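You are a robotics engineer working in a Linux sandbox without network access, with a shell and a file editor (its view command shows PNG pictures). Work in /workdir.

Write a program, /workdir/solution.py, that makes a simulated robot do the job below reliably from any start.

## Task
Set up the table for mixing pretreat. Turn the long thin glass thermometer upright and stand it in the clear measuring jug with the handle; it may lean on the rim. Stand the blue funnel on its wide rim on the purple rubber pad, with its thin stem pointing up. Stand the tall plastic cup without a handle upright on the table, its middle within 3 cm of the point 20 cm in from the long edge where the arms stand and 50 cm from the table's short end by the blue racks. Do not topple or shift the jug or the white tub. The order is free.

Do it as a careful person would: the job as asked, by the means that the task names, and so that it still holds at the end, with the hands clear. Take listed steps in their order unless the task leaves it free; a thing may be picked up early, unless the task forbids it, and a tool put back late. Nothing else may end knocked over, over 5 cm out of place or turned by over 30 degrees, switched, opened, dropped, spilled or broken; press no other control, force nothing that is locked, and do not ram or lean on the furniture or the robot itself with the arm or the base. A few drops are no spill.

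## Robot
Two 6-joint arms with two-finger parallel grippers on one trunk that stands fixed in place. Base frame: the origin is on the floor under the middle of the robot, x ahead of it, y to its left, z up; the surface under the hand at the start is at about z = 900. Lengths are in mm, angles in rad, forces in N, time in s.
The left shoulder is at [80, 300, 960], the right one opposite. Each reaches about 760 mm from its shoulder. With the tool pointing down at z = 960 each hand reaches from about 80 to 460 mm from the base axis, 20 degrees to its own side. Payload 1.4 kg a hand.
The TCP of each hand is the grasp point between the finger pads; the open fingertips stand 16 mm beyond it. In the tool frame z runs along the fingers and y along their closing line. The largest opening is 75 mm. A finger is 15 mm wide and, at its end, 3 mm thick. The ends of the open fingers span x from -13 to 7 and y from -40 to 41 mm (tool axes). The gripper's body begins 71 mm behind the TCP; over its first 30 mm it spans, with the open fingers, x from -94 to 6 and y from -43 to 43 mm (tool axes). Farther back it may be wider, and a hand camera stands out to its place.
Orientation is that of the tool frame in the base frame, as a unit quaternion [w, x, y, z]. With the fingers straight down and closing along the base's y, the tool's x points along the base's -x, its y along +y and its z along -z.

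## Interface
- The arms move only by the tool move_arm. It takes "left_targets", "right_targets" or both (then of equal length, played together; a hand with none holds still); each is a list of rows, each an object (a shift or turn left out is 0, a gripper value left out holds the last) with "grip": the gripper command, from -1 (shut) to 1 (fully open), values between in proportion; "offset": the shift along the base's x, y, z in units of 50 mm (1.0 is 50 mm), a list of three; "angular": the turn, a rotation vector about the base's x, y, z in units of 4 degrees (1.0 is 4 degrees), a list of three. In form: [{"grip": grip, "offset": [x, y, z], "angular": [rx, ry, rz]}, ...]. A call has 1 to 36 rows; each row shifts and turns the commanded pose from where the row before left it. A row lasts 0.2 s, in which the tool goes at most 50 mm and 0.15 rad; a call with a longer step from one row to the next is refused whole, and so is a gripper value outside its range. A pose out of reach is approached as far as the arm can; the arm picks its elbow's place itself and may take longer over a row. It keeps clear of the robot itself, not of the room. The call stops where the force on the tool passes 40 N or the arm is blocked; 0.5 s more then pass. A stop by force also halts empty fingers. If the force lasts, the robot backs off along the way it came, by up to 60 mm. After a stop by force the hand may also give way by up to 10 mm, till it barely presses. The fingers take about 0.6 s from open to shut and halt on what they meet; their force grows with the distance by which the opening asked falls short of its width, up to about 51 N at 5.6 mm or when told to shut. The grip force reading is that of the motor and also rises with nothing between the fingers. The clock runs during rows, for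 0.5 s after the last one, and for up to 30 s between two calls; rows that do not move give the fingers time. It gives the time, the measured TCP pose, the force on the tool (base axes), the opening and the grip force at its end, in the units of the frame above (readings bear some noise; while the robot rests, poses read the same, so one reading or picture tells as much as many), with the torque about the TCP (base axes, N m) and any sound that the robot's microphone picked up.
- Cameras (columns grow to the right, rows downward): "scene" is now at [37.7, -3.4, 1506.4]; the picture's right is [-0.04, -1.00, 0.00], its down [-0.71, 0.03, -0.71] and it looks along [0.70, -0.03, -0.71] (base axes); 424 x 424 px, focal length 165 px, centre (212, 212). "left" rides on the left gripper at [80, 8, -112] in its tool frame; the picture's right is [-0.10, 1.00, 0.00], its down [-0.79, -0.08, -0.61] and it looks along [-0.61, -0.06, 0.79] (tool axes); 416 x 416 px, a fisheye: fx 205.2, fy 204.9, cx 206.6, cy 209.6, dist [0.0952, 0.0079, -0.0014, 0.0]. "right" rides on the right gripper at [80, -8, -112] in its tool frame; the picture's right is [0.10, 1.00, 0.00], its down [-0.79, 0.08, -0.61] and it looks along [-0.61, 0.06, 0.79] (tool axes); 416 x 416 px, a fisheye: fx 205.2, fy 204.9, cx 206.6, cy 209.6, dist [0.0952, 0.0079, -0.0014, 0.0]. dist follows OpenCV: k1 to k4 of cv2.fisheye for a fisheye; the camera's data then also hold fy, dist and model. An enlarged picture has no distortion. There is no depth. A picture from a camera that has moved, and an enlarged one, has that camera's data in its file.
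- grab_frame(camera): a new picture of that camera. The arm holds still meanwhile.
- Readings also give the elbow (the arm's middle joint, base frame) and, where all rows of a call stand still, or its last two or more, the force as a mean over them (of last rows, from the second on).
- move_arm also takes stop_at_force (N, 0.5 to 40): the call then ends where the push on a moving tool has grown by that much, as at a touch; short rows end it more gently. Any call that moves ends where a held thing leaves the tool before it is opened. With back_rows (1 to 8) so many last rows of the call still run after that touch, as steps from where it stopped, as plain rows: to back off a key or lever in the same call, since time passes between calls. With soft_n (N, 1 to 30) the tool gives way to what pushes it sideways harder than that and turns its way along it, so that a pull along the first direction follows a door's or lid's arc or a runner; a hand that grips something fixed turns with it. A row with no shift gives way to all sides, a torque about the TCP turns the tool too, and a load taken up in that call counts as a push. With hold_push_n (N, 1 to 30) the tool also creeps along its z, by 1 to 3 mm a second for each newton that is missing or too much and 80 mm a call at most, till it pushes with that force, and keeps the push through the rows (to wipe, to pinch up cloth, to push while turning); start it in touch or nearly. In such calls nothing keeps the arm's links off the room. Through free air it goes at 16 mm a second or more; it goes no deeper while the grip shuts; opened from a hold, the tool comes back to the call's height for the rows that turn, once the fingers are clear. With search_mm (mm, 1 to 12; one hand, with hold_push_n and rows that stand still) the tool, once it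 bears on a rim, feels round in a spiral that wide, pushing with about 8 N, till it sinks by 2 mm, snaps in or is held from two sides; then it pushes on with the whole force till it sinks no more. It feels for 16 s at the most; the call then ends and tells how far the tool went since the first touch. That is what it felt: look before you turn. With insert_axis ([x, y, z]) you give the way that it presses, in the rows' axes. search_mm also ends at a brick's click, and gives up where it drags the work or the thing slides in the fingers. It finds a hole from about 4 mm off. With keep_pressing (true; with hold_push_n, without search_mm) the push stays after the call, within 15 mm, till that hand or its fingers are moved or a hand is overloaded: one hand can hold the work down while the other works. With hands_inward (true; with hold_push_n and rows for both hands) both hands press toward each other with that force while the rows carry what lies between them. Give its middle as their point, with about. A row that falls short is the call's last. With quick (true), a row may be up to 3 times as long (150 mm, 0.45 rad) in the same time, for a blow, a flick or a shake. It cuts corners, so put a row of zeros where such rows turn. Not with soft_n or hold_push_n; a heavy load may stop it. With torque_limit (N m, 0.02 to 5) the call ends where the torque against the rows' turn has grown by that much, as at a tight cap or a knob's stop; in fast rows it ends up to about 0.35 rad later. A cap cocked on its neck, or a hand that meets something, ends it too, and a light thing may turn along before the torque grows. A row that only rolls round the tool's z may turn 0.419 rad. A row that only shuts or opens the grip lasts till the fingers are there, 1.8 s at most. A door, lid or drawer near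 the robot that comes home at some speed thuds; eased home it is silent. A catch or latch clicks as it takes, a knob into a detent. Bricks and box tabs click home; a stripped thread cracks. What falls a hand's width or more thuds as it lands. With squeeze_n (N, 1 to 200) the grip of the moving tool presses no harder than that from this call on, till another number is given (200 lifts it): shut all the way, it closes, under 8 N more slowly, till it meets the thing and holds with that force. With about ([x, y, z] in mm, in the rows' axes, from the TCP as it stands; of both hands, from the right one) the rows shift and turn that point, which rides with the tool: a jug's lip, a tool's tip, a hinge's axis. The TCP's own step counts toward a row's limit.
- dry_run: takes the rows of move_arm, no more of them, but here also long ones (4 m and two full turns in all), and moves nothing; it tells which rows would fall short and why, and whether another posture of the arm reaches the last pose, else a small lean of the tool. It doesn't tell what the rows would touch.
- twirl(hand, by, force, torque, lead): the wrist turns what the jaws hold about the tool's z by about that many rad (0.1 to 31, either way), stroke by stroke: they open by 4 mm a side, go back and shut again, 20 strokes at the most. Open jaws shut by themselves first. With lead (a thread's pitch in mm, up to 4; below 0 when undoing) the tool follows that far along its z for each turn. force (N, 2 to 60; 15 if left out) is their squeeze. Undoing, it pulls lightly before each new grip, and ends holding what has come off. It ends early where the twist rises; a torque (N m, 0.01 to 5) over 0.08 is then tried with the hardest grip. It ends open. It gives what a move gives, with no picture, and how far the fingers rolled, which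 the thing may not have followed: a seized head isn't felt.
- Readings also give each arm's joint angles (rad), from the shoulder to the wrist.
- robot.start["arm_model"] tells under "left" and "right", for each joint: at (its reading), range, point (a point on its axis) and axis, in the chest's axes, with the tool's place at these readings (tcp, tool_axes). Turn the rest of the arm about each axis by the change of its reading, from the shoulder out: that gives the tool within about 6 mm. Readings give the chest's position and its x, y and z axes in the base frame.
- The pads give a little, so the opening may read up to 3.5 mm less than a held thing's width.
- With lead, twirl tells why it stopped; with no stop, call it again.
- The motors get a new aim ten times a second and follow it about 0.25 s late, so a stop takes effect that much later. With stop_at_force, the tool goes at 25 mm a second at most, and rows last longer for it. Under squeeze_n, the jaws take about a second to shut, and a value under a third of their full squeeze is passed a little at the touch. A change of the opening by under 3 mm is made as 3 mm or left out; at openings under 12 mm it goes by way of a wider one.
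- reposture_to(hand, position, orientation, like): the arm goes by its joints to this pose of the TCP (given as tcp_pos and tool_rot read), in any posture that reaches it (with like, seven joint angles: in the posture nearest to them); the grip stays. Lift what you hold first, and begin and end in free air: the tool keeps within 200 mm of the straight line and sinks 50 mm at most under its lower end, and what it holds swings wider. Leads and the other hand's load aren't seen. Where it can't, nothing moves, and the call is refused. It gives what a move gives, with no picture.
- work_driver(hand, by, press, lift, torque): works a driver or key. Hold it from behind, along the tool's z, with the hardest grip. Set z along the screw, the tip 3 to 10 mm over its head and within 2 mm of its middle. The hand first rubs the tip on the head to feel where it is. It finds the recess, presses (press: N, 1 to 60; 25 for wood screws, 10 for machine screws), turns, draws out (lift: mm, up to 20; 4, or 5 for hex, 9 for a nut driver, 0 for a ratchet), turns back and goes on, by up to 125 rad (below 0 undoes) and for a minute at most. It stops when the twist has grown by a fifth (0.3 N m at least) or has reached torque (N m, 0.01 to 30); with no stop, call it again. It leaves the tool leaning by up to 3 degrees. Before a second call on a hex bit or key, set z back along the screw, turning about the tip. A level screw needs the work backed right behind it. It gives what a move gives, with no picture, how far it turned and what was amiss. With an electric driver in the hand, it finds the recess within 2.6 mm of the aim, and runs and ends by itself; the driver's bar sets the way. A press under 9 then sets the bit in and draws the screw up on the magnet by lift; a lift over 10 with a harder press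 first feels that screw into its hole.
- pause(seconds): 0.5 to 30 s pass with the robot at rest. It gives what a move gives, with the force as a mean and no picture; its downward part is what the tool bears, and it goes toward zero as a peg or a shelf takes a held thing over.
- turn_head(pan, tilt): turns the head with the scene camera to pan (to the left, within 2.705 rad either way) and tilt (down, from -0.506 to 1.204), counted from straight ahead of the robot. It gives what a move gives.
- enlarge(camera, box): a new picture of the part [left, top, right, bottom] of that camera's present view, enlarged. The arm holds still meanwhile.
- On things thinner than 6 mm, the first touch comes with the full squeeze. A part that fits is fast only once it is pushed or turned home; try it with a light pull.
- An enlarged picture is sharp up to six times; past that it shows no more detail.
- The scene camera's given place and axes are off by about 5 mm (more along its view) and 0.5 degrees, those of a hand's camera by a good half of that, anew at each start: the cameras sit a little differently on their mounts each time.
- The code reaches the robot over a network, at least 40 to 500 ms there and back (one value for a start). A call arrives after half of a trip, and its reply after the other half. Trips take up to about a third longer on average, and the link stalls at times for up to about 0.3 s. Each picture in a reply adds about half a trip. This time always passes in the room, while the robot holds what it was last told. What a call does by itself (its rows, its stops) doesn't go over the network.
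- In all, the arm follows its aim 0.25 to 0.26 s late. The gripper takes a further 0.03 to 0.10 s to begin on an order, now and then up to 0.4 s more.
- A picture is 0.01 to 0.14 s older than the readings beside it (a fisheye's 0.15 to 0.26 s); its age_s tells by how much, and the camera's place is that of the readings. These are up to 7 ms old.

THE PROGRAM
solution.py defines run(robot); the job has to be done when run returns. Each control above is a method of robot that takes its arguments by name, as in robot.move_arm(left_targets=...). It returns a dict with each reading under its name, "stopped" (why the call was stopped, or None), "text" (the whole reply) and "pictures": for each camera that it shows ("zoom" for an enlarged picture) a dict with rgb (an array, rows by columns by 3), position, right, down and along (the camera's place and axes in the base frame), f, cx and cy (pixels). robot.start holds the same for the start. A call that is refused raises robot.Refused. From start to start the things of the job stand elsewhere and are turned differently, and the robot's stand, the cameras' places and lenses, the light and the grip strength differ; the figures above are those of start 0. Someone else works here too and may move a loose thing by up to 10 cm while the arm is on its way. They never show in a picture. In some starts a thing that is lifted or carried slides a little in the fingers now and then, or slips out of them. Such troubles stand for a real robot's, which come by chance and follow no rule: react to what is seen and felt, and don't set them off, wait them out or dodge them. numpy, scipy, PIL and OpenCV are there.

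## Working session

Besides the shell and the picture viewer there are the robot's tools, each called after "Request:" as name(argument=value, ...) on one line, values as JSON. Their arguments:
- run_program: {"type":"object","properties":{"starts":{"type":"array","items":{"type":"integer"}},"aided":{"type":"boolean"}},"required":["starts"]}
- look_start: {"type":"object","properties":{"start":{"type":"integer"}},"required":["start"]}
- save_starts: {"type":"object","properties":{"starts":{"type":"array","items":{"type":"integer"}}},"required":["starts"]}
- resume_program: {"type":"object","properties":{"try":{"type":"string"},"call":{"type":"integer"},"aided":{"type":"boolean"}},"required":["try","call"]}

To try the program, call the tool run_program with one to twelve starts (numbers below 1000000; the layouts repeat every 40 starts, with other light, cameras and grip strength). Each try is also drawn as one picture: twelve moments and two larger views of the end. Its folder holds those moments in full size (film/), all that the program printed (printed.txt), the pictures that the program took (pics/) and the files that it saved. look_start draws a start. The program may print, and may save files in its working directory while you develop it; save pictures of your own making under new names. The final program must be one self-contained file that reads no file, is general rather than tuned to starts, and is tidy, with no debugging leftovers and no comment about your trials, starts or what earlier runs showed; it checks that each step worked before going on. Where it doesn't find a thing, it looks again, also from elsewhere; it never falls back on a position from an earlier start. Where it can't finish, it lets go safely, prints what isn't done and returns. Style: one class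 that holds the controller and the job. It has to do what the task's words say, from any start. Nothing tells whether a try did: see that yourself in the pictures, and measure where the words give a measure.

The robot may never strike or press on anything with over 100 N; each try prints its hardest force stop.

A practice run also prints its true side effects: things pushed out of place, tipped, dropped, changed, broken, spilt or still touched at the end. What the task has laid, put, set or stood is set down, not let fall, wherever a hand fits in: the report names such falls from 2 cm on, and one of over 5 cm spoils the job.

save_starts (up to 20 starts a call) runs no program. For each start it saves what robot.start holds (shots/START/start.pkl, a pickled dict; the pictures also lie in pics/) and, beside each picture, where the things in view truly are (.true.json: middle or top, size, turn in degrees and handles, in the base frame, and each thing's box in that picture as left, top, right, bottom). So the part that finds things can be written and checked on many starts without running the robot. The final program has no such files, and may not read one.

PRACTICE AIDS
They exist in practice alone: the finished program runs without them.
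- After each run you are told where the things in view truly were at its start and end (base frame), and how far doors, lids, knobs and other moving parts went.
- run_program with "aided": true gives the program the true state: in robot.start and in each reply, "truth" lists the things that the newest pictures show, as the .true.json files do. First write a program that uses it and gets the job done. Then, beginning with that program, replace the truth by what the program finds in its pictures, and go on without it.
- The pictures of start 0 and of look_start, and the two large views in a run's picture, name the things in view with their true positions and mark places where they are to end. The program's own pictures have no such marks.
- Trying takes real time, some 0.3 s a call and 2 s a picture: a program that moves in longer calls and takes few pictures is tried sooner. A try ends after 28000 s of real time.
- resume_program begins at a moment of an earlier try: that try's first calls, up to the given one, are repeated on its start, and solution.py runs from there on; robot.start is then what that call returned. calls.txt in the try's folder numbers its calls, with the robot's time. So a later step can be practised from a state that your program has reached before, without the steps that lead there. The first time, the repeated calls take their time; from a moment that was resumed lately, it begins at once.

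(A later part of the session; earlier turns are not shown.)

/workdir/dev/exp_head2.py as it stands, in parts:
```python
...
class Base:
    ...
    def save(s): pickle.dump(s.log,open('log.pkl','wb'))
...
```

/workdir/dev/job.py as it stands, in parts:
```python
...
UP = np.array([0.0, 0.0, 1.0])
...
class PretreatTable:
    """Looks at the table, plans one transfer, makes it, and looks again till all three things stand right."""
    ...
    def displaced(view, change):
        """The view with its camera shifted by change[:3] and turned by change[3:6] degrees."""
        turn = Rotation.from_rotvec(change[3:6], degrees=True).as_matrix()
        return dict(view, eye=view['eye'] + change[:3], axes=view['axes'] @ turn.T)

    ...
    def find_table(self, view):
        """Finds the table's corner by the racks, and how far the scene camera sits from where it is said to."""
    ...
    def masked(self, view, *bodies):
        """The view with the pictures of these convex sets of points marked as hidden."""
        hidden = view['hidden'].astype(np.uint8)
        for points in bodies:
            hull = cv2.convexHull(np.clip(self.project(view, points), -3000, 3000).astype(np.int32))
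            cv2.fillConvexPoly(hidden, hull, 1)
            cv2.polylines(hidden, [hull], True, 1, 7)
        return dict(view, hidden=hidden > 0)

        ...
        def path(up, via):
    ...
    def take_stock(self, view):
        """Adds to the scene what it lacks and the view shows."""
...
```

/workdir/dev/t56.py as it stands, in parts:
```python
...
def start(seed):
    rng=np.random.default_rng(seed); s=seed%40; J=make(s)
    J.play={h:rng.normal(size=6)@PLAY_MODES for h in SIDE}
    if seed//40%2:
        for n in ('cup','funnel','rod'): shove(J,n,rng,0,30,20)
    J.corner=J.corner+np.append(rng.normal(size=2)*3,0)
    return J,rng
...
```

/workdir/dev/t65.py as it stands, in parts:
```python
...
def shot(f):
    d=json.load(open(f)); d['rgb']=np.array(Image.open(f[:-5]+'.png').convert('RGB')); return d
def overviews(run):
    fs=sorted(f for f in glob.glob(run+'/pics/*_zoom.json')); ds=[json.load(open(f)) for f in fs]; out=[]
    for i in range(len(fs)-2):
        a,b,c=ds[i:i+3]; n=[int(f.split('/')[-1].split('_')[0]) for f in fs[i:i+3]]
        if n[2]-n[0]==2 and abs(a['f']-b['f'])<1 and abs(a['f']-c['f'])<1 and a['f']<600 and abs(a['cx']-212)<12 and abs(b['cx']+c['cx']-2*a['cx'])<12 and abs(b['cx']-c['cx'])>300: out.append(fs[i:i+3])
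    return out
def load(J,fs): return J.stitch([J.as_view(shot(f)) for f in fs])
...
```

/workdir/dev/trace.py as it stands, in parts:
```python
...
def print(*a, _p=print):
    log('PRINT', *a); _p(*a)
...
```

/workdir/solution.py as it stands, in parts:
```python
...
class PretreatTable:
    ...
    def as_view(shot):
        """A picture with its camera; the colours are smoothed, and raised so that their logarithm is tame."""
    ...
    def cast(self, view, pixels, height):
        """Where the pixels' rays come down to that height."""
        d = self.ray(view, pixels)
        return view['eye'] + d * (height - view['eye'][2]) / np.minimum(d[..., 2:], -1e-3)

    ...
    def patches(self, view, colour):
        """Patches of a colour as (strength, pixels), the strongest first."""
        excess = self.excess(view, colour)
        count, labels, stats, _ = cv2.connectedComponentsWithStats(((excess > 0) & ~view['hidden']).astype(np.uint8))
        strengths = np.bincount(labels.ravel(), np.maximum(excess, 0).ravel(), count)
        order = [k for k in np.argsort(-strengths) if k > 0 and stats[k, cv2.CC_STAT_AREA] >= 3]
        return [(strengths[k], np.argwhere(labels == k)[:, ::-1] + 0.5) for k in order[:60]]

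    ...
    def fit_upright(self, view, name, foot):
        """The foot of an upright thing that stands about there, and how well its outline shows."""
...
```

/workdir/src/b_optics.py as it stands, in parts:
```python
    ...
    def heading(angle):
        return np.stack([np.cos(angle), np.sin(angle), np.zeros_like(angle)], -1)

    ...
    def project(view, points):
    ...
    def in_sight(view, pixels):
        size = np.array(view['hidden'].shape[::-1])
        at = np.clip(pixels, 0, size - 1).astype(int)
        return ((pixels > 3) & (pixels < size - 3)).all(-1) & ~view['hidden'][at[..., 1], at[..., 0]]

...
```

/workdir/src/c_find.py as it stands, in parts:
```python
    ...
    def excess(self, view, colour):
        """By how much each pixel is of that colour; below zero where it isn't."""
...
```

Request:
run_program(starts=[6150,6151,6152,6153,6154,6155,6156,6157,6158,6159])

```text
start 6150: the program ran to its end; ended at 360 s after 198 calls; force stops 0; side effects: none; picture: runs/090_start6150/film.png
truly, at the start (base frame, mm): lab thermometer middle [511.0, 102.0, 905.0], turned 157.0 degrees; measuring jug middle [578.0, -228.0, 972.0], turned 166.0 degrees; funnel middle [746.0, 26.0, 962.0], turned 1.0 degrees; rubber pad middle [587.0, 327.0, 906.0], turned 92.0 degrees; plastic cup middle [758.0, 364.0, 970.0], turned 134.0 degrees; white table far end top [780.0, -20.0, 900.0], turned 0.0 degrees; white ink tub middle [938.0, -3.0, 954.0], turned 79.0 degrees; sleeve hoop middle [527.0, -604.0, 989.0], turned -16.0 degrees; sleeve hoop middle [543.0, -610.0, 974.0], turned 0.0 degrees
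truly, at the end (base frame, mm): lab thermometer middle [541.0, -234.0, 1053.0], turned -178.0 degrees; measuring jug middle [578.0, -228.0, 972.0], turned 166.0 degrees; funnel middle [592.0, 326.0, 974.0], turned 37.0 degrees; rubber pad middle [587.0, 327.0, 906.0], turned 92.0 degrees; plastic cup middle [607.0, 1.0, 970.0], turned 119.0 degrees; white ink tub middle [938.0, -3.0, 954.0], turned 79.0 degrees
Moving the rod: the right hand does not see the rod where it was
The table is set.

start 6151: the program ran to its end; ended at 194 s after 117 calls; force stops 0; side effects: none; picture: runs/090_start6151/film.png
truly, at the start (base frame, mm): lab thermometer middle [417.0, -101.0, 905.0], turned 152.0 degrees; measuring jug middle [498.0, -327.0, 972.0], turned -51.0 degrees; funnel middle [672.0, 65.0, 962.0], turned -166.0 degrees; rubber pad middle [366.0, 274.0, 906.0], turned 174.0 degrees; plastic cup middle [652.0, 266.0, 970.0], turned 61.0 degrees; white table far end top [680.0, -120.0, 900.0], turned 0.0 degrees; white ink tub middle [854.0, 178.0, 954.0], turned 160.0 degrees; sleeve hoop middle [427.0, -704.0, 989.0], turned -16.0 degrees; sleeve hoop middle [443.0, -710.0, 974.0], turned 0.0 degrees
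truly, at the end (base frame, mm): lab thermometer middle [437.0, -316.0, 1053.0], turned -176.0 degrees; measuring jug middle [498.0, -327.0, 972.0], turned -51.0 degrees; funnel middle [354.0, 266.0, 974.0], turned -150.0 degrees; rubber pad middle [366.0, 274.0, 906.0], turned 174.0 degrees; plastic cup middle [498.0, -95.0, 970.0], turned 17.0 degrees; white table far end top [680.0, -120.0, 900.0], turned 0.0 degrees; white ink tub middle [854.0, 178.0, 954.0], turned 160.0 degrees; sleeve hoop middle [427.0, -704.0, 989.0], turned -16.0 degrees; sleeve hoop middle [443.0, -710.0, 974.0], turned 0.0 degrees
The table is set.

start 6152: the program ran to its end; ended at 265 s after 143 calls; force stops 0; side effects: none; picture: runs/090_start6152/film.png
truly, at the start (base frame, mm): lab thermometer middle [477.0, -117.0, 905.0], turned -154.0 degrees; measuring jug middle [502.0, -343.0, 972.0], turned 130.0 degrees; funnel middle [566.0, 90.0, 962.0], turned -25.0 degrees; rubber pad middle [524.0, 304.0, 906.0], turned 66.0 degrees; plastic cup middle [672.0, 267.0, 970.0], turned -103.0 degrees; white table far end top [730.0, -120.0, 900.0], turned 0.0 degrees; white ink tub middle [869.0, -5.0, 954.0], turned 67.0 degrees
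truly, at the end (base frame, mm): lab thermometer middle [473.0, -320.0, 1053.0], turned 134.0 degrees; measuring jug middle [502.0, -343.0, 972.0], turned 130.0 degrees; funnel middle [533.0, 295.0, 974.0], turned -1.0 degrees; rubber pad middle [524.0, 304.0, 906.0], turned 66.0 degrees; plastic cup middle [558.0, -102.0, 970.0], turned -149.0 degrees; white ink tub middle [869.0, -5.0, 954.0], turned 67.0 degrees; sleeve hoop middle [477.0, -704.0, 989.0], turned -16.0 degrees
The table is set.

start 6153: the program ran to its end; ended at 309 s after 160 calls; force stops 0; side effects: none; picture: runs/090_start6153/film.png
truly, at the start (base frame, mm): lab thermometer middle [446.0, -18.0, 905.0], turned -116.0 degrees; measuring jug middle [617.0, -300.0, 972.0], turned 121.0 degrees; funnel middle [663.0, 77.0, 962.0], turned -82.0 degrees; rubber pad middle [571.0, 267.0, 906.0], turned 87.0 degrees; plastic cup middle [772.0, 386.0, 970.0], turned -39.0 degrees; white table far end top [730.0, -20.0, 900.0], turned 0.0 degrees; white ink tub middle [994.0, 124.0, 954.0], turned 84.0 degrees; sleeve hoop middle [477.0, -604.0, 989.0], turned -16.0 degrees; sleeve hoop middle [493.0, -610.0, 974.0], turned 0.0 degrees
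truly, at the end (base frame, mm): lab thermometer middle [572.0, -316.0, 1053.0], turned -168.0 degrees; measuring jug middle [616.0, -301.0, 972.0], turned 120.0 degrees; funnel middle [571.0, 251.0, 974.0], turned -57.0 degrees; rubber pad middle [571.0, 267.0, 906.0], turned 87.0 degrees; plastic cup middle [548.0, 2.0, 970.0], turned -40.0 degrees; white table far end top [730.0, -20.0, 900.0], turned 0.0 degrees; white ink tub middle [994.0, 124.0, 954.0], turned 84.0 degrees; bar clamp middle [372.0, -804.0, 791.0], turned 0.0 degrees; sleeve hoop middle [477.0, -604.0, 989.0], turned -16.0 degrees
truly, parts that move: second cuff lock turns from 0 (shut) to 100 (open) degrees: -1 at the start, -1 to -1 on the way, -1 at the end
The table is set.

start 6154: the program ran to its end; ended at 237 s after 112 calls; force stops 0; side effects: none; picture: runs/090_start6154/film.png
truly, at the start (base frame, mm): lab thermometer middle [400.0, -70.0, 905.0], turned 154.0 degrees; measuring jug middle [519.0, -311.0, 972.0], turned -174.0 degrees; funnel middle [672.0, 13.0, 962.0], turned -178.0 degrees; rubber pad middle [549.0, 186.0, 906.0], turned -40.0 degrees; plastic cup middle [625.0, 337.0, 970.0], turned -13.0 degrees; white table far end top [680.0, -70.0, 900.0], turned 0.0 degrees; white ink tub middle [880.0, -6.0, 954.0], turned -91.0 degrees; sleeve hoop middle [427.0, -654.0, 989.0], turned -16.0 degrees; sleeve hoop middle [443.0, -660.0, 974.0], turned 0.0 degrees; bar clamp middle [322.0, -854.0, 791.0], turned 0.0 degrees
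truly, at the end (base frame, mm): lab thermometer middle [483.0, -309.0, 1053.0], turned -175.0 degrees; measuring jug middle [519.0, -311.0, 972.0], turned -174.0 degrees; funnel middle [539.0, 181.0, 974.0], turned -169.0 degrees; rubber pad middle [549.0, 186.0, 906.0], turned -40.0 degrees; plastic cup middle [506.0, -48.0, 970.0], turned -54.0 degrees; white table far end top [680.0, -70.0, 900.0], turned 0.0 degrees; white ink tub middle [880.0, -6.0, 954.0], turned -91.0 degrees; sleeve hoop middle [427.0, -654.0, 989.0], turned -16.0 degrees; sleeve hoop middle [443.0, -660.0, 974.0], turned 0.0 degrees; bar clamp middle [322.0, -854.0, 791.0], turned 0.0 degrees
The table is set.

start 6155: the program ran to its end; ended at 342 s after 181 calls; force stops 0; side effects: none; picture: runs/090_start6155/film.png
truly, at the start (base frame, mm): lab thermometer middle [586.0, -98.0, 905.0], turned 108.0 degrees; measuring jug middle [412.0, -348.0, 972.0], turned 172.0 degrees; funnel middle [737.0, -86.0, 962.0], turned 168.0 degrees; rubber pad middle [565.0, 282.0, 906.0], turned 166.0 degrees; plastic cup middle [726.0, 118.0, 970.0], turned 87.0 degrees; white table far end top [680.0, -120.0, 900.0], turned 0.0 degrees; white ink tub middle [902.0, -142.0, 954.0], turned 30.0 degrees; sleeve hoop middle [427.0, -704.0, 989.0], turned -16.0 degrees; sleeve hoop middle [443.0, -710.0, 974.0], turned 0.0 degrees; bar clamp middle [322.0, -904.0, 791.0], turned 0.0 degrees
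truly, at the end (base frame, mm): lab thermometer middle [375.0, -352.0, 1053.0], turned -168.0 degrees; measuring jug middle [412.0, -348.0, 972.0], turned 172.0 degrees; funnel middle [554.0, 267.0, 974.0], turned -141.0 degrees; rubber pad middle [565.0, 282.0, 906.0], turned 166.0 degrees; plastic cup middle [505.0, -113.0, 970.0], turned 46.0 degrees; white table far end top [680.0, -120.0, 900.0], turned 0.0 degrees; white ink tub middle [902.0, -142.0, 954.0], turned 30.0 degrees; sleeve hoop middle [427.0, -704.0, 989.0], turned -16.0 degrees
Moving the rod: the right hand does not see the rod where it was
The table is set.

start 6156: the program ran to its end; ended at 197 s after 119 calls; force stops 0; side effects: none; picture: runs/090_start6156/film.png
truly, at the start (base frame, mm): lab thermometer middle [483.0, -96.0, 905.0], turned -68.0 degrees; measuring jug middle [513.0, -383.0, 972.0], turned 175.0 degrees; funnel middle [702.0, 38.0, 962.0], turned 162.0 degrees; rubber pad middle [457.0, 188.0, 906.0], turned -31.0 degrees; plastic cup middle [668.0, 191.0, 970.0], turned 16.0 degrees; white table far end top [730.0, -170.0, 900.0], turned 0.0 degrees; white ink tub middle [876.0, -84.0, 954.0], turned -3.0 degrees
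truly, at the end (base frame, mm): lab thermometer middle [491.0, -348.0, 1053.0], turned 137.0 degrees; measuring jug middle [513.0, -383.0, 972.0], turned 175.0 degrees; funnel middle [449.0, 186.0, 974.0], turned 170.0 degrees; rubber pad middle [457.0, 188.0, 906.0], turned -31.0 degrees; plastic cup middle [563.0, -157.0, 970.0], turned -4.0 degrees; white table far end top [730.0, -170.0, 900.0], turned 0.0 degrees; white ink tub middle [876.0, -84.0, 954.0], turned -3.0 degrees
The table is set.

start 6157: the program ran to its end; ended at 506 s after 263 calls; force stops 0; side effects: none; picture: runs/090_start6157/film.png
truly, at the start (base frame, mm): lab thermometer middle [516.0, 0.0, 905.0], turned -148.0 degrees; measuring jug middle [574.0, -373.0, 972.0], turned 119.0 degrees; funnel middle [765.0, 2.0, 962.0], turned -178.0 degrees; rubber pad middle [505.0, 199.0, 906.0], turned 43.0 degrees; plastic cup middle [786.0, 141.0, 970.0], turned -7.0 degrees; white table far end top [780.0, -220.0, 900.0], turned 0.0 degrees; white ink tub middle [952.0, -15.0, 954.0], turned 54.0 degrees
truly, at the end (base frame, mm): lab thermometer middle [541.0, -392.0, 1030.0], turned 167.0 degrees; measuring jug middle [574.0, -373.0, 972.0], turned 119.0 degrees; funnel middle [498.0, 180.0, 974.0], turned -147.0 degrees; rubber pad middle [505.0, 199.0, 906.0], turned 43.0 degrees; plastic cup middle [603.0, -203.0, 970.0], turned -40.0 degrees; white ink tub middle [952.0, -15.0, 954.0], turned 54.0 degrees
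The table is set.

start 6158: the program ran to its end; ended at 310 s after 144 calls; force stops 0; side effects: none; picture: runs/090_start6158/film.png
truly, at the start (base frame, mm): lab thermometer middle [465.0, -130.0, 905.0], turned -136.0 degrees; measuring jug middle [623.0, -346.0, 972.0], turned -87.0 degrees; funnel middle [672.0, -58.0, 962.0], turned -76.0 degrees; rubber pad middle [473.0, 273.0, 906.0], turned -75.0 degrees; plastic cup middle [719.0, 194.0, 970.0], turned 91.0 degrees; white ink tub middle [889.0, -4.0, 954.0], turned -144.0 degrees; sleeve hoop middle [427.0, -654.0, 989.0], turned -16.0 degrees; sleeve hoop middle [443.0, -660.0, 974.0], turned 0.0 degrees; bar clamp middle [322.0, -854.0, 791.0], turned 0.0 degrees
truly, at the end (base frame, mm): lab thermometer middle [583.0, -296.0, 1053.0], turned 141.0 degrees; measuring jug middle [623.0, -346.0, 972.0], turned -87.0 degrees; funnel middle [482.0, 261.0, 974.0], turned -51.0 degrees; rubber pad middle [473.0, 273.0, 906.0], turned -75.0 degrees; plastic cup middle [503.0, -53.0, 970.0], turned 59.0 degrees; white ink tub middle [889.0, -4.0, 954.0], turned -144.0 degrees; sleeve hoop middle [427.0, -654.0, 989.0], turned -16.0 degrees; sleeve hoop middle [443.0, -660.0, 974.0], turned 0.0 degrees; bar clamp middle [322.0, -854.0, 791.0], turned 0.0 degrees
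truly, parts that move: second cuff lock turns from 0 (shut) to 100 (open) degrees: -1 at the start, -1 to -1 on the way, -1 at the end
The table is set.

start 6159: the program ran to its end; ended at 279 s after 149 calls; force stops 0; side effects: none; picture: runs/090_start6159/film.png
truly, at the start (base frame, mm): lab thermometer middle [426.0, -34.0, 905.0], turned -38.0 degrees; measuring jug middle [482.0, -283.0, 972.0], turned -77.0 degrees; funnel middle [673.0, -111.0, 962.0], turned -177.0 degrees; rubber pad middle [443.0, 251.0, 906.0], turned 5.0 degrees; plastic cup middle [680.0, 265.0, 970.0], turned -134.0 degrees; white table far end top [680.0, -20.0, 900.0], turned 0.0 degrees; white ink tub middle [931.0, -19.0, 954.0], turned -146.0 degrees; sleeve hoop middle [427.0, -604.0, 989.0], turned -16.0 degrees; sleeve hoop middle [443.0, -610.0, 974.0], turned 0.0 degrees; bar clamp middle [322.0, -804.0, 791.0], turned 0.0 degrees; sleeve platen middle [473.0, -809.0, 941.0], turned 0.0 degrees
truly, at the end (base frame, mm): lab thermometer middle [442.0, -232.0, 1053.0], turned 136.0 degrees; measuring jug middle [482.0, -283.0, 972.0], turned -77.0 degrees; funnel middle [443.0, 231.0, 974.0], turned -118.0 degrees; rubber pad middle [443.0, 251.0, 906.0], turned 5.0 degrees; plastic cup middle [508.0, -15.0, 970.0], turned -158.0 degrees; white table far end top [680.0, -20.0, 900.0], turned 0.0 degrees; white ink tub middle [931.0, -19.0, 954.0], turned -146.0 degrees; sleeve hoop middle [427.0, -604.0, 989.0], turned -16.0 degrees; bar clamp middle [322.0, -804.0, 791.0], turned 0.0 degrees; sleeve hoop middle [443.0, -610.0, 974.0], turned 0.0 degrees
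The table is set.
```

```bash
cd /workdir && cat > dev/t74.py <<'EOF'
import sys; sys.path.insert(0,'dev')
from t65 import *
import pickle
run=sys.argv[1]; O=overviews(run)
class R: start=pickle.load(open(sorted(glob.glob('shots/*/start.pkl'))[0],'rb')); Refused=KeyError
J=PretreatTable(R); J.find_table(load(J,O[0]))
for fs in O:
    J.scene={}; J.take_stock(J.displaced(load(J,fs),J.head_error)); print(fs[0][-13:-10],{k:np.round(np.hstack(v)[[0,1]]).astype(int).tolist() for k,v in J.scene.items()},flush=True)
EOF
python3 dev/t74.py runs/089_start6142; ls runs/089_start6142/pics | grep png | tr '\n' ' '; ls runs/089_start6142/film
```

```text
013 {'pad': [474, 209], 'rod': [547, 68], 'funnel': [799, -139], 'cup': [826, 172], 'jug': [559, -419], 'tub': [976, 44]}
026 {'pad': [474, 209], 'rod': [547, 68], 'funnel': [799, -139], 'cup': [826, 172], 'jug': [559, -419], 'tub': [976, 43]}
044 {'pad': [474, 209], 'rod': [547, 68], 'funnel': [792, -187], 'cup': [826, 172], 'jug': [559, -419], 'tub': [976, 43]}
086 {'pad': [474, 209], 'rod': [554, 67], 'funnel': [792, -187], 'cup': [746, 214], 'jug': [559, -419], 'tub': [976, 43]}
118 {'pad': [473, 210], 'rod': [554, 67], 'funnel': [476, 214], 'cup': [746, 214], 'jug': [559, -419], 'tub': [976, 43]}
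155 {'pad': [473, 210], 'rod': [554, 67], 'funnel': [476, 214], 'cup': [571, -150], 'jug': [559, -419], 'tub': [976, 43]}
182 {'pad': [473, 210], 'rod': [554, 67], 'funnel': [476, 214], 'cup': [597, -193], 'jug': [559, -419], 'tub': [976, 43]}
210 {'pad': [473, 210], 'rod': [457, 24], 'funnel': [476, 214], 'cup': [597, -193], 'jug': [559, -419], 'tub': [976, 43]}
251 {'pad': [473, 210], 'funnel': [476, 214], 'cup': [597, -193], 'jug': [548, -418], 'tub': [976, 43]}
000_left.png 000_right.png 000_scene.png 012_scene.png 013_zoom.png 014_zoom.png 015_zoom.png 017_left.png 022_right.png 026_zoom.png 027_zoom.png 028_zoom.png 032_right.png 034_right.png 044_zoom.png 045_zoom.png 046_zoom.png 050_right.png 052_right.png 058_right.png 064_zoom.png 065_zoom.png 086_zoom.png 087_zoom.png 088_zoom.png 092_right.png 095_right.png 104_right.png 107_right.png 118_zoom.png 119_zoom.png 120_zoom.png 124_left.png 127_left.png 132_left.png 139_left.png 143_left.png 155_zoom.png 156_zoom.png 157_zoom.png 161_right.png 163_right.png 170_right.png 172_right.png 182_zoom.png 183_zoom.png 184_zoom.png 187_right.png 189_right.png 195_right.png 210_zoom.png 211_zoom.png 212_zoom.png 216_right.png 218_right.png 223_right.png 229_zoom.png 230_zoom.png 238_zoom.png 251_zoom.png 252_zoom.png 253_zoom.png 254_zoom.png 00_0s.png
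01_20s.png
02_56s.png
03_80s.png
04_100s.png
05_128s.png
06_160s.png
07_204s.png
08_247s.png
09_295s.png
10_365s.png
11_406s.png
```

View /workdir/runs/089_start6142/film.png

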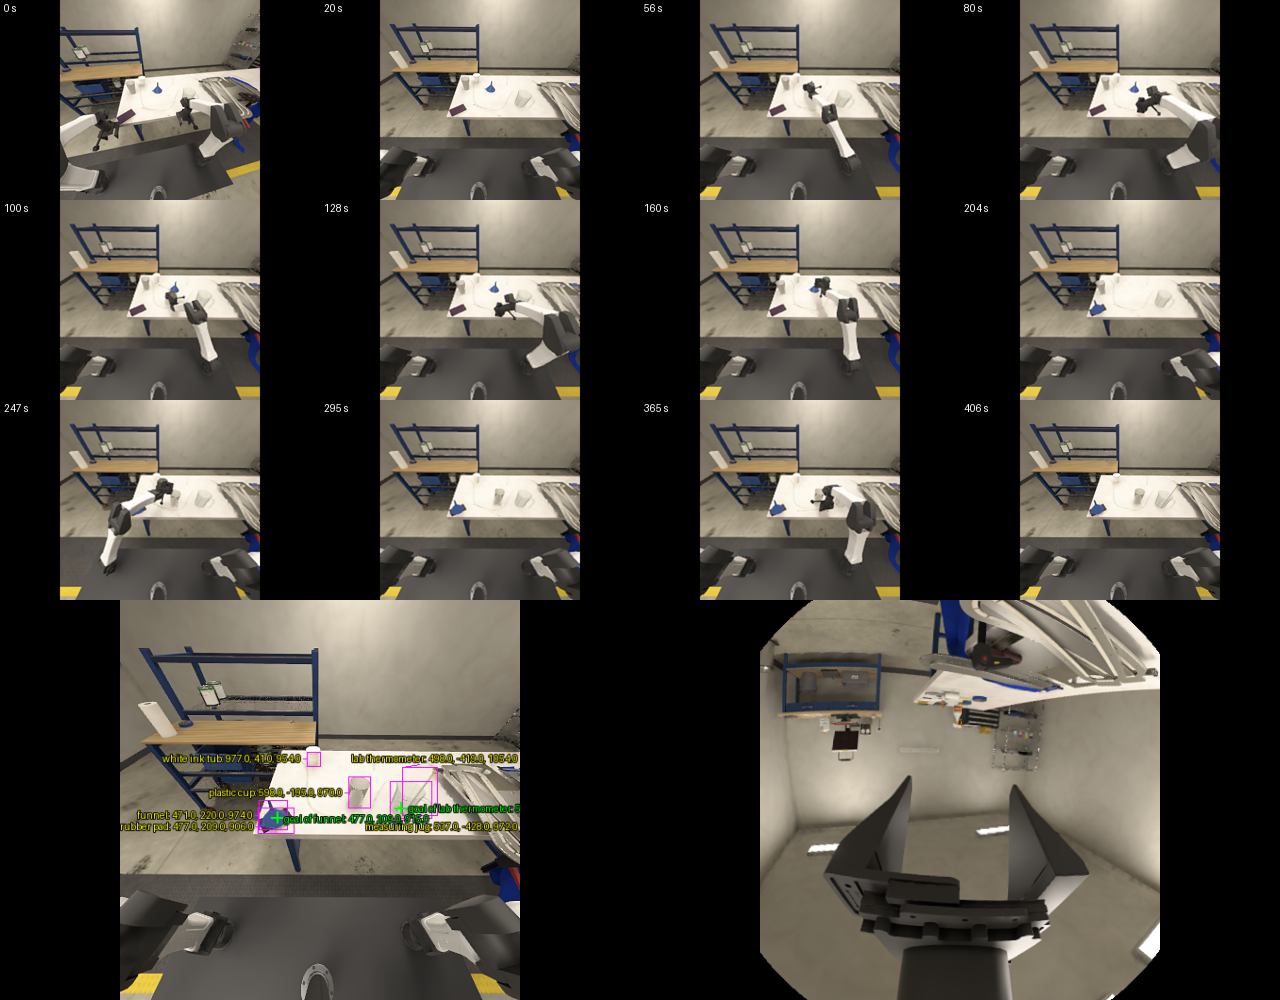

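```bash
cd /workdir && python3 - <<'EOF'
from PIL import Image
fs=['229','230','238','254']
ims=[Image.open(f'runs/089_start6142/pics/{f}_zoom.png').convert('RGB').resize((480,480)) for f in fs]
m=Image.new('RGB',(960,960))
for i,im in enumerate(ims): m.paste(im,(480*(i%2),480*(i//2)))
m.save('dev/v6142.png')
EOF
sed -n 192,220p runs/089_start6142/calls.txt; sed -n 148,196p src/g_look.py; grep -n "def settle" -A24 src/f_move.py
```

```text
192 363.7 s move_arm
193 365.4 s move_arm
194 374.4 s move_arm
195 376.6 s move_arm
196 376.6 s enlarge
197 376.8 s enlarge
198 381.0 s move_arm
199 382.8 s move_arm
200 384.0 s move_arm
201 385.4 s move_arm
202 387.2 s move_arm
203 388.2 s move_arm
204 388.2 s enlarge
205 389.5 s move_arm
206 390.9 s move_arm
207 391.7 s move_arm
208 392.9 s move_arm
209 393.7 s move_arm
210 394.5 s move_arm
211 395.5 s move_arm
212 396.6 s move_arm
213 398.0 s move_arm
214 400.0 s move_arm
215 403.0 s move_arm
216 403.8 s reposture_to
217 403.9 s enlarge
218 404.0 s enlarge
219 404.2 s enlarge
220 405.9 s enlarge
        tip = self.apply(seen, np.array([[6.5, 0, 16.0]]))[0]
        return seen if merits[0] > SIGHT_MERIT[name] and tip[2] < PROFILE[name][-1][1] + 4 else None

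    def without_arm(self, view, hand):
        """The scene camera's view with a hand and its forearm marked as hidden."""
        corners = np.array(list(itertools.product((-0.85, 0.85), repeat=3)))
        elbow, forearm, _, tool = self.links(hand, self.true_joints(hand))
        centres = self.apply(tool, HAND_BALLS[:, :3])
        balls = [centre + radius * corners for centre, radius in zip(centres, HAND_BALLS[:, 3])]
        return self.masked(view, np.vstack([link[:3, 3] + ARM_RADIUS * corners for link in (elbow, forearm)]), *balls)

    def sight_again(self, name, hand):
        """Makes sure with the scene camera where the jug, the cup or the funnel stands; how far from where it was.

        Where glare swallows the thing, the last survey holds.
        """
        before = self.scene[name]
        view = self.without_arm(self.view_round(before, 150, 145), hand)
        foot, merit = self.fit_upright(view, name, before)
        if name == 'funnel' and merit < 0.5:
            foot = self.find_funnel(view, self.scene.get('pad'))
        elif name != 'funnel' and self.rank_places(view, name, foot[None])[0] < 0.45:
            foot = self.find_vessel(view, name, [], before)
        if foot is not None:
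            self.scene[name] = foot
        elif np.median(view['rgb']) < GLARE:
            raise self.Trouble(f'the {name} is not where it was')
        return np.linalg.norm(self.origin(self.scene[name]) - before)

    def sight_held_rod(self, hand, grip, in_jug):
        """The grip in which the scene camera sees the held thermometer, and the colours of its marks that show."""
        tool = self.true_pose(hand)

        def frame(x):
            swing = self.shift(x[:3]) @ self.turn(1, x[3]) @ self.turn(2, x[4])
            return tool @ np.linalg.inv(grip) @ self.shift([grip[0, 3], 0, 0]) @ swing @ self.shift([-grip[0, 3], 0, 0])

        def marks(x):
            return self.apply(frame(x), np.outer([BULB_AT, COLLAR_AT], [1, 0, 0]))

        margins = 45 * np.vstack([np.eye(3), -np.eye(3)])
        view = self.close_up(np.vstack([marks(np.zeros(5)) + margin for margin in margins]))
        if in_jug:
            x, _, seen = self.fit_marks(view, marks, np.array([1.5, 7, 7, 0.02, 0.02]), 22, 'pale red')
        else:
            x, _, seen = self.fit_marks(view, marks, np.array([7, 5, 5, 0.1, 0.1]), 55)
        return np.linalg.inv(frame(x)) @ tool, seen

    def sight_swing(self, hand, grip):
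82:    def settle(self, hand, pose, tolerance=2.0, tries=4):
83-        """Moves to a true pose nearby, and nudges each joint that friction leaves short of it."""
84-        pose = self.attainable(hand, pose)
85-        self.slide(hand, pose)
86-        wanted = self.joints_for(hand, pose)
87-        for _ in range(tries):
88-            if np.linalg.norm((self.true_pose(hand) - pose)[:3, 3]) < tolerance:
89-                break
90-            short = wanted - self.true_joints(hand)
91-            short -= FLEX * short[2] * np.clip(2.5 - 2.5 * wanted[2], 0, 1)
92-            aim = np.nan_to_num(self.joints_for(hand, self.aim[hand]) - self.read_joints(hand))
93-            way = np.sign(short) * (np.abs(short) > 0.0012)
94-            lead = np.where(way != 0, short + way * np.maximum(aim * way, 0.6 * JOINT_FRICTION), aim)
95-            aims = np.clip(self.read_joints(hand) + lead, JOINT_LOW - 0.02, JOINT_HIGH + 0.02)
96-            self.command(hand, [self.tool_pose(hand, aims)], 0.25)
97-
98-    def open_to(self, hand, opening):
99-        self.send(hand, [{'grip': 2 * opening / MAX_OPENING - 1}, {}], squeeze_n=200)
100-
101-    def shut(self, hand, force):
102-        self.send(hand, [{'grip': -1}] + [{}] * 6, squeeze_n=force)
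103-
104-    def width(self, hand):
105-        return self.reading[hand + '_width']
106-
```

View /workdir/dev/v6142.png

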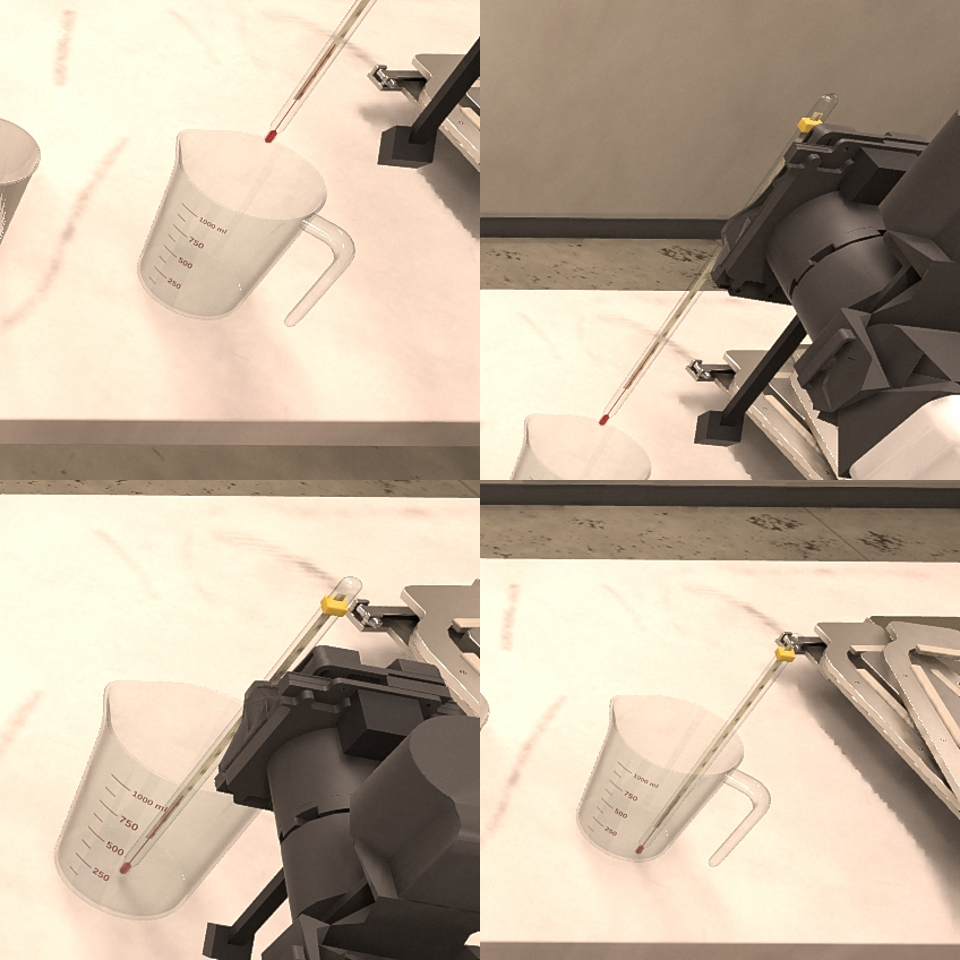

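```bash
cd /workdir && grep -n "def fit_marks" -A32 src/*.py | cut -d- -f3- | cut -c1-150; grep -n "def patches" -A24 src/*.py | cut -d- -f3- | cut -c1-150; cat > dev/t75.py <<'EOF'
import sys; sys.path.insert(0,'dev')
from t65 import *
from multiprocessing import Pool
def one(run):
    O=overviews(run); J=PretreatTable.__new__(PretreatTable)
    if len(O)<2 or not J.find_table(load(J,O[0])): return None
    out=[]
    for fs in (O[0],O[-1]):
        J.scene={}; J.last_seen={}; J.take_stock(J.displaced(load(J,fs),J.head_error)); out.append(J.scene.get('jug'))
    return None if any(o is None for o in out) else (round(float(np.linalg.norm(out[1]-out[0])),1),run[5:])
if __name__=='__main__':
    runs=sorted(r for r in glob.glob('runs/0[6-9]*_start6*') if int(r[5:8])>=67 and 'Traced' not in open(r+'/solution.py').read())
    with Pool(2) as p: R=sorted((r for r in p.map(one,runs,1) if r),reverse=True)
    print(len(runs),len(R),R[:14])
EOF
export OMP_NUM_THREADS=1 OPENBLAS_NUM_THREADS=1; timeout 550 python3 dev/t75.py; python3 - <<'EOF'
import sys; sys.path.insert(0,'dev')
from t65 import *
run='runs/089_start6142'; O=overviews(run); J=PretreatTable.__new__(PretreatTable); J.find_table(load(J,O[0]))
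for n in ('229','238','254'):
    v=J.displaced(J.as_view(shot(f'{run}/pics/{n}_zoom.json')),J.head_error); foot,m=J.fit_upright(v,'jug',np.array([555,-419,900.])); print(n,foot,m)
    if n!='229':
        for s,px in sorted(J.patches(v,'pale red'),key=lambda p:-p[0])[:7]: print('   ',round(float(s)),len(px),px.mean(0).round(),J.cast(v,px.mean(0),912.5).round())
EOF
```

```text
src/c_find.py:262:    def fit_marks(self, view, marks, spread, doubt, bulb='red'):
        """Adjusts parameters till bulb and collar, which marks(x) gives, are where the picture shows them.

        Looks up to about doubt mm from where they are expected. Returns the parameters, the independent ways in which
        they may still be off (one standard deviation in each row), and the colours that were seen.
        """
        x, seen = np.zeros(len(spread)), {}
        for k, colour in enumerate((bulb, 'yellow')):
            expected = marks(x)[k]
            scale = view['focal'][0] / np.linalg.norm(expected - view['eye'])
            spots = [(min(strength / scale ** 2, 10), pixels.mean(0)) for strength, pixels in self.patches(view, colour)
                     if len(pixels) < (300, 700)[k] * scale ** 2]
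            weights = [strength * np.exp(-2 * np.sum((at - self.project(view, expected)) ** 2) / (scale * doubt) ** 2)
                       for strength, at in spots]
            if spots and max(weights) > 1:
                seen[colour] = k, spots[np.argmax(weights)][1], scale

        def misfit(x):
            pixels = self.project(view, marks(x * spread))
            return np.concatenate([x] + [(pixels[k] - at) / (1.5 * scale) for k, at, scale in seen.values()])

        fit = least_squares(misfit, x)
        return fit.x * spread, np.linalg.cholesky(np.linalg.inv(fit.jac.T @ fit.jac)).T * spread, list(seen)

src/c_find.py:64:    def patches(self, view, colour):
        """Patches of a colour as (strength, pixels), the strongest first."""
        excess = self.excess(view, colour)
        count, labels, stats, _ = cv2.connectedComponentsWithStats(((excess > 0) & ~view['hidden']).astype(np.uint8))
        strengths = np.bincount(labels.ravel(), np.maximum(excess, 0).ravel(), count)
        order = [k for k in np.argsort(-strengths) if k > 0 and stats[k, cv2.CC_STAT_AREA] >= 3]
        return [(strengths[k], np.argwhere(labels == k)[:, ::-1] + 0.5) for k in order[:60]]

    def rank_places(self, view, name, feet):
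        """How well the outline of an upright cup, jug or tub shows with its foot at each of these places."""
        (r0, _), (r1, height), (rim, top) = PROFILE[name][0], PROFILE[name][1], PROFILE[name][-1]
        offset = view['eye'] - feet
        bearing = np.arctan2(offset[:, 1], offset[:, 0])[:, None]
        radius_at_eye = r0 + (r1 - r0) / height * offset[:, 2:]
        half = np.arccos(np.clip(radius_at_eye / np.hypot(offset[:, :1], offset[:, 1:2]), -1, 1))
        around = np.linspace(0, 2 * np.pi, 16, endpoint=False)
        up = np.linspace(0.08, 0.88, 7)[:, None]
        base = bearing + half * np.linspace(-1, 1, 9)
        wall = [(out * (r0 + (r1 - r0) * up) + height * up * UP, out * (r1 - r0) + height * UP + 0 * up)
                for out in (self.heading(bearing + half), self.heading(bearing - half))]
        rings = [(r0 * self.heading(base), self.heading(base + np.pi / 2)),
                 (rim * self.heading(bearing + around) + top * UP, self.heading(bearing + around + np.pi / 2))]
        points, tangents = (np.concatenate(column, axis=1) for column in zip(*wall, *rings))
        return self.support(view, feet[:, None] + points, tangents, 0.9, 0.38 * (name == 'jug'))

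138 136 [(10.6, '089_start6142'), (2.2, '069_start6055'), (0.9, '090_start6153'), (0.8, '086_start6132'), (0.6, '069_start6050'), (0.5, '077_start6072'), (0.4, '086_start6135'), (0.4, '079_start6092'), (0.4, '077_start6077'), (0.4, '076_start6066'), (0.3, '089_start6143'), (0.3, '079_start6096'), (0.3, '077_start6073'), (0.2, '090_start6155')]
229 [ 557.22 -417.59  900.  ] 0.5578149069057197
238 [ 557.31 -417.69  900.  ] 0.5013898785496655
    529 45905 [289. 293.] [ 614. -606.  912.]
    36 485 [133. 313.] [ 586. -449.  912.]
    8 213 [ 85. 345.] [ 548. -391.  912.]
    7 141 [102. 326.] [ 571. -415.  912.]
    6 131 [114. 304.] [ 598. -436.  912.]
    5 525 [278.  83.] [ 973. -774.  912.]
    5 467 [242. 395.] [ 493. -506.  912.]
254 [ 551.91 -419.6   900.  ] 0.49497682799623804
    550 33972 [332. 278.] [ 589. -704.  912.]
    29 2931 [142. 332.] [ 497. -415.  912.]
    14 252 [155. 308.] [ 536. -446.  912.]
    7 618 [394.  81.] [ 1105. -1130.   912.]
    6 552 [ 26. 272.] [ 597. -299.  912.]
    5 456 [251. 125.] [ 951. -778.  912.]
    3 125 [112. 308.] [ 535. -391.  912.]
```

```bash
cd /workdir && sed -n 46,63p src/c_find.py; grep -n "pale red" src/*.py; python3 - <<'EOF'
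import sys; sys.path.insert(0,'dev')
from t65 import *
run='runs/089_start6142'; J=PretreatTable.__new__(PretreatTable)
v=J.as_view(shot(f'{run}/pics/238_zoom.json')); e=J.excess(v,'pale red'); print(e.shape,e[335:350,103:118].max(),e[300:325,125:140].max(),e[340:352,78:92].max())
a=np.array(Image.open(f'{run}/pics/238_zoom.png').convert('RGB')); b=np.repeat((np.clip(e*500,0,200)+55*(e>0)).astype(np.uint8)[...,None],3,2)
Image.fromarray(np.hstack([a,b])).save('dev/v.png')
EOF
```

```text
        spots = self.on_table(*np.meshgrid(np.arange(10, TABLE_DEPTH, 15), np.arange(10, WORK_LENGTH, 15)))
        pixels = self.project(view, spots)
        tones = self.sample(view['rgb'], pixels)[self.in_sight(view, pixels)]
        if len(tones) < 20:
            tones = view['rgb'].reshape(-1, 3)
        return np.log(view['rgb'] / np.median(tones[tones.sum(1) >= np.median(tones.sum(1))], axis=0))

    def excess(self, view, colour):
        """By how much each pixel is of that colour; below zero where it isn't."""
        red, green, blue = np.moveaxis(self.tint(view), -1, 0)
        redness = np.minimum(red - green, red - blue) - 0.5 * np.abs(green - blue)
        return {'red': redness - 0.25,
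                'pale red': redness - 0.09,
                'yellow': np.minimum(red - blue, green - blue) - 0.27,
                'blue': np.minimum(blue - red - 0.35, blue - green - 0.2),
                'white': np.minimum(red, green) + 0.45,
                'purple': np.minimum(np.minimum(red, blue) - green - 0.08, -0.6 - green)}[colour]

src/c_find.py:58:                'pale red': redness - 0.09,
src/g_look.py:191:            x, _, seen = self.fit_marks(view, marks, np.array([1.5, 7, 7, 0.02, 0.02]), 22, 'pale red')
src/g_look.py:204:            for strength, pixels in self.patches(view, 'pale red'):Traceback (most recent call last):
  File "<stdin>", line 4, in <module>
  File "/workdir/dev/job.py", line 338, in excess
    red, green, blue = np.moveaxis(self.tint(view), -1, 0)
                                   ~~~~~~~~~^^^^^^
  File "/workdir/dev/job.py", line 329, in tint
    spots = self.on_table(*np.meshgrid(np.arange(10, TABLE_DEPTH, 15), np.arange(10, WORK_LENGTH, 15)))
  File "/workdir/dev/job.py", line 288, in on_table
    return self.corner + np.multiply.outer(x, self.inward) + np.multiply.outer(y, np.cross(self.inward, UP))
           ^^^^^^^^^^^
AttributeError: 'PretreatTable' object has no attribute 'corner'
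```

View /workdir/dev/v.png

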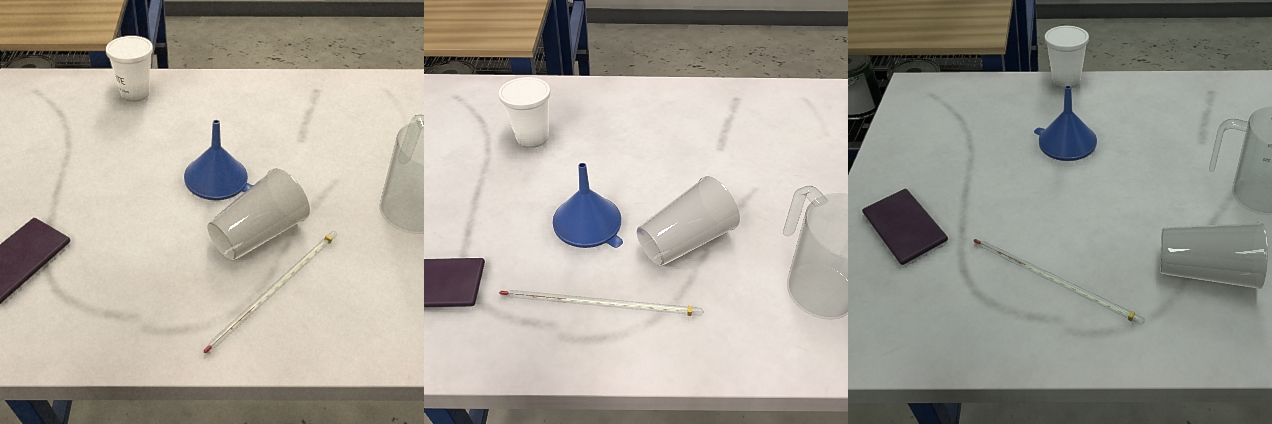

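```bash
cd /workdir && python3 - <<'EOF'
import sys; sys.path.insert(0,'dev')
from t65 import *
run='runs/089_start6142'; J=PretreatTable.__new__(PretreatTable); J.find_table(load(J,overviews(run)[0]))
v=J.as_view(shot(f'{run}/pics/238_zoom.json')); e=J.excess(v,'pale red'); print(e.shape,e[335:350,103:118].max(),e[300:325,125:140].max(),e[340:352,78:92].max())
a=np.array(Image.open(f'{run}/pics/238_zoom.png').convert('RGB')); b=np.repeat((np.clip(e*500,0,200)+55*(e>0)).astype(np.uint8)[...,None],3,2)
Image.fromarray(np.hstack([a,b])).save('dev/vmask.png')
EOF
```

```text
(424, 424) 0.36514768 0.12810165 0.1307514
```

View /workdir/dev/vmask.png

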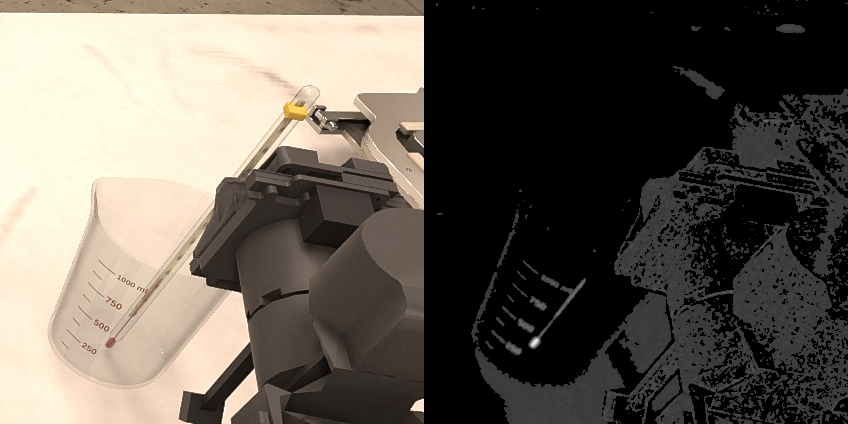

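```bash
cd /workdir && grep -n "def sample" -A8 src/b_optics.py; cat > dev/t76.py <<'EOF'
import sys; sys.path.insert(0,'dev')
from t65 import *
from multiprocessing import Pool
import pickle
def pick(J,v,spots,expected):
    scale=v['focal'][0]/np.linalg.norm(expected-v['eye'])
    sp=[(min(s/scale**2,10),px.mean(0)) for s,px in spots if len(px)<300*scale**2]
    w=[s*np.exp(-2*np.sum((at-J.project(v,expected))**2)/(scale*22)**2) for s,at in sp]
    return (sp[np.argmax(w)][1],max(w),sp[np.argmax(w)][0]) if sp and max(w)>1 else (None,0,0)
def cores(J,v,c):
    e=J.excess(v,c)
    for s,px in J.patches(v,c):
        d=e[px[:,1].astype(int),px[:,0].astype(int)]; k=d>d.max()/2
        yield d[k].sum(),px[k]
def one(run):
    O=overviews(run); J=PretreatTable.__new__(PretreatTable)
    if len(O)<2 or not J.find_table(load(J,O[0])): return []
    J.scene={}; J.last_seen={}; J.take_stock(J.displaced(load(J,O[0]),J.head_error)); jug=J.scene.get('jug')
    if jug is None: return []
    used=set(sum(O,[])); out=[]; fs=sorted(glob.glob(run+'/pics/*_zoom.json')); num=lambda f:int(f.split('/')[-1][:3])
    for i,f in enumerate(fs):
        if f in used or i==0 or i+1==len(fs) or num(f)-num(fs[i-1])<4 or num(fs[i+1])-num(f)<6: continue
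        v=J.displaced(J.as_view(shot(f)),J.head_error); foot=jug+12.5*UP
        if not J.in_sight(v,J.project(v,foot[None]))[0]: continue
        scale=v['focal'][0]/np.linalg.norm(foot-v['eye']); e=cv2.GaussianBlur(J.excess(v,'pale red').astype(np.float32),(0,0),1.5*scale)
        yy,xx=np.mgrid[:e.shape[0],:e.shape[1]]; c=J.project(v,foot); e[np.hypot(xx-c[0],yy-c[1])>32*scale]=-9
        y,x=np.unravel_index(e.argmax(),e.shape); peak=np.array([x+.5,y+.5]); exp=J.cast(v,peak,912.5)
        old,new=J.patches(v,'pale red'),list(cores(J,v,'pale red'))
        for d in J.heading(np.arange(4)*np.pi/2)*8:
            r=[pick(J,v,s,exp+d) for s in (old,new)]
            out.append((f,float(e.max()),peak,scale,*[np.nan if p[0] is None else np.linalg.norm(p[0]-peak)/scale for p in r],r[0][0],r[1][0],r[0][2],r[1][2]))
    return out
if __name__=='__main__':
    runs=sorted(r for r in glob.glob('runs/0[4-9]*_start*') if int(r[5:8])>=51)
    with Pool(2) as p: R=sum(p.map(one,runs,1),[])
    pickle.dump(R,open('dev/t76.pkl','wb')); A=np.array([r[4:6] for r in R]); print(len(R)//4,'pictures')
    for k,n in enumerate(('old','new')): a=A[:,k]; print(n,'unseen',np.isnan(a).sum()/4,'>3mm',(a>3).sum()/4,'>6',(a>6).sum()/4,'>12',(a>12).sum()/4,'median %.1f'%np.nanmedian(a))
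EOF
export OMP_NUM_THREADS=1 OPENBLAS_NUM_THREADS=1; timeout 570 python3 dev/t76.py
```

```text
55:    def sample(image, pixels):
56-        """The image's values at a two-dimensional array of pixels."""
57-        grid = np.clip(pixels - 0.5, -9, 9999).astype(np.float32)
58-        return cv2.remap(image, grid[..., 0], grid[..., 1], cv2.INTER_LINEAR, borderMode=cv2.BORDER_REPLICATE)
59-
60-    @staticmethod
61-    def in_sight(view, pixels):
62-        size = np.array(view['hidden'].shape[::-1])
63-        at = np.clip(pixels, 0, size - 1).astype(int)
219 pictures
old unseen 2.75 >3mm 0.5 >6 0.5 >12 0.5 median 0.8
new unseen 4.5 >3mm 1.0 >6 0.0 >12 0.0 median 0.6
```

```bash
cd /workdir && python3 - <<'EOF'
import pickle,numpy as np,collections
R=pickle.load(open('dev/t76.pkl','rb')); D=collections.defaultdict(list)
for r in R: D[r[0]].append(r)
for f,rs in D.items():
    a=np.array([r[4:6] for r in rs])
    if np.isnan(a).any() or (a>2.5).any(): print(f[5:],'peak %.2f'%rs[0][1],'old',a[:,0].round(0),'new',a[:,1].round(0),'strength %.1f %.1f'%(max(r[8] for r in rs),max(r[9] for r in rs)))
print('new strengths',np.sort([max(r[9] for r in rs) for rs in D.values()])[:25].round(1))
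print('old strengths',np.sort([max(r[8] for r in rs) for rs in D.values()])[:25].round(1))
EOF
```

```text
053_start5013/pics/125_zoom.json peak 0.04 old [ 1.  1.  1. nan] new [nan nan nan nan] strength 1.4 0.0
058_start6003/pics/093_zoom.json peak 0.05 old [1. 1. 1. 1.] new [nan nan nan nan] strength 1.7 0.0
058_start6010/pics/136_zoom.json peak 0.24 old [nan nan nan nan] new [4. 4. 4. 4.] strength 0.0 10.0
059_start6013/pics/179_zoom.json peak 0.05 old [0. 0. 0. 0.] new [ 0. nan  0. nan] strength 1.7 1.3
066_start3/pics/141_zoom.json peak 0.03 old [nan nan nan nan] new [nan nan nan nan] strength 0.0 0.0
089_start6142/pics/238_zoom.json peak 0.30 old [19. 26. nan nan] new [0. 0. 0. 0.] strength 8.3 10.0
089_start6149/pics/228_zoom.json peak 0.04 old [1. 1. 1. 1.] new [nan nan nan nan] strength 1.5 0.0
new strengths [0.  0.  0.  0.  1.3 1.4 1.6 1.7 1.7 1.7 1.8 1.8 1.8 1.9 2.  2.  2.1 2.3
 2.3 2.4 2.5 2.5 2.5 2.6 2.7]
old strengths [0.  0.  1.4 1.5 1.7 1.7 1.7 2.1 2.2 2.2 2.3 2.3 2.3 2.4 2.6 2.8 2.9 2.9
 3.  3.  3.  3.1 3.1 3.2 3.2]
```

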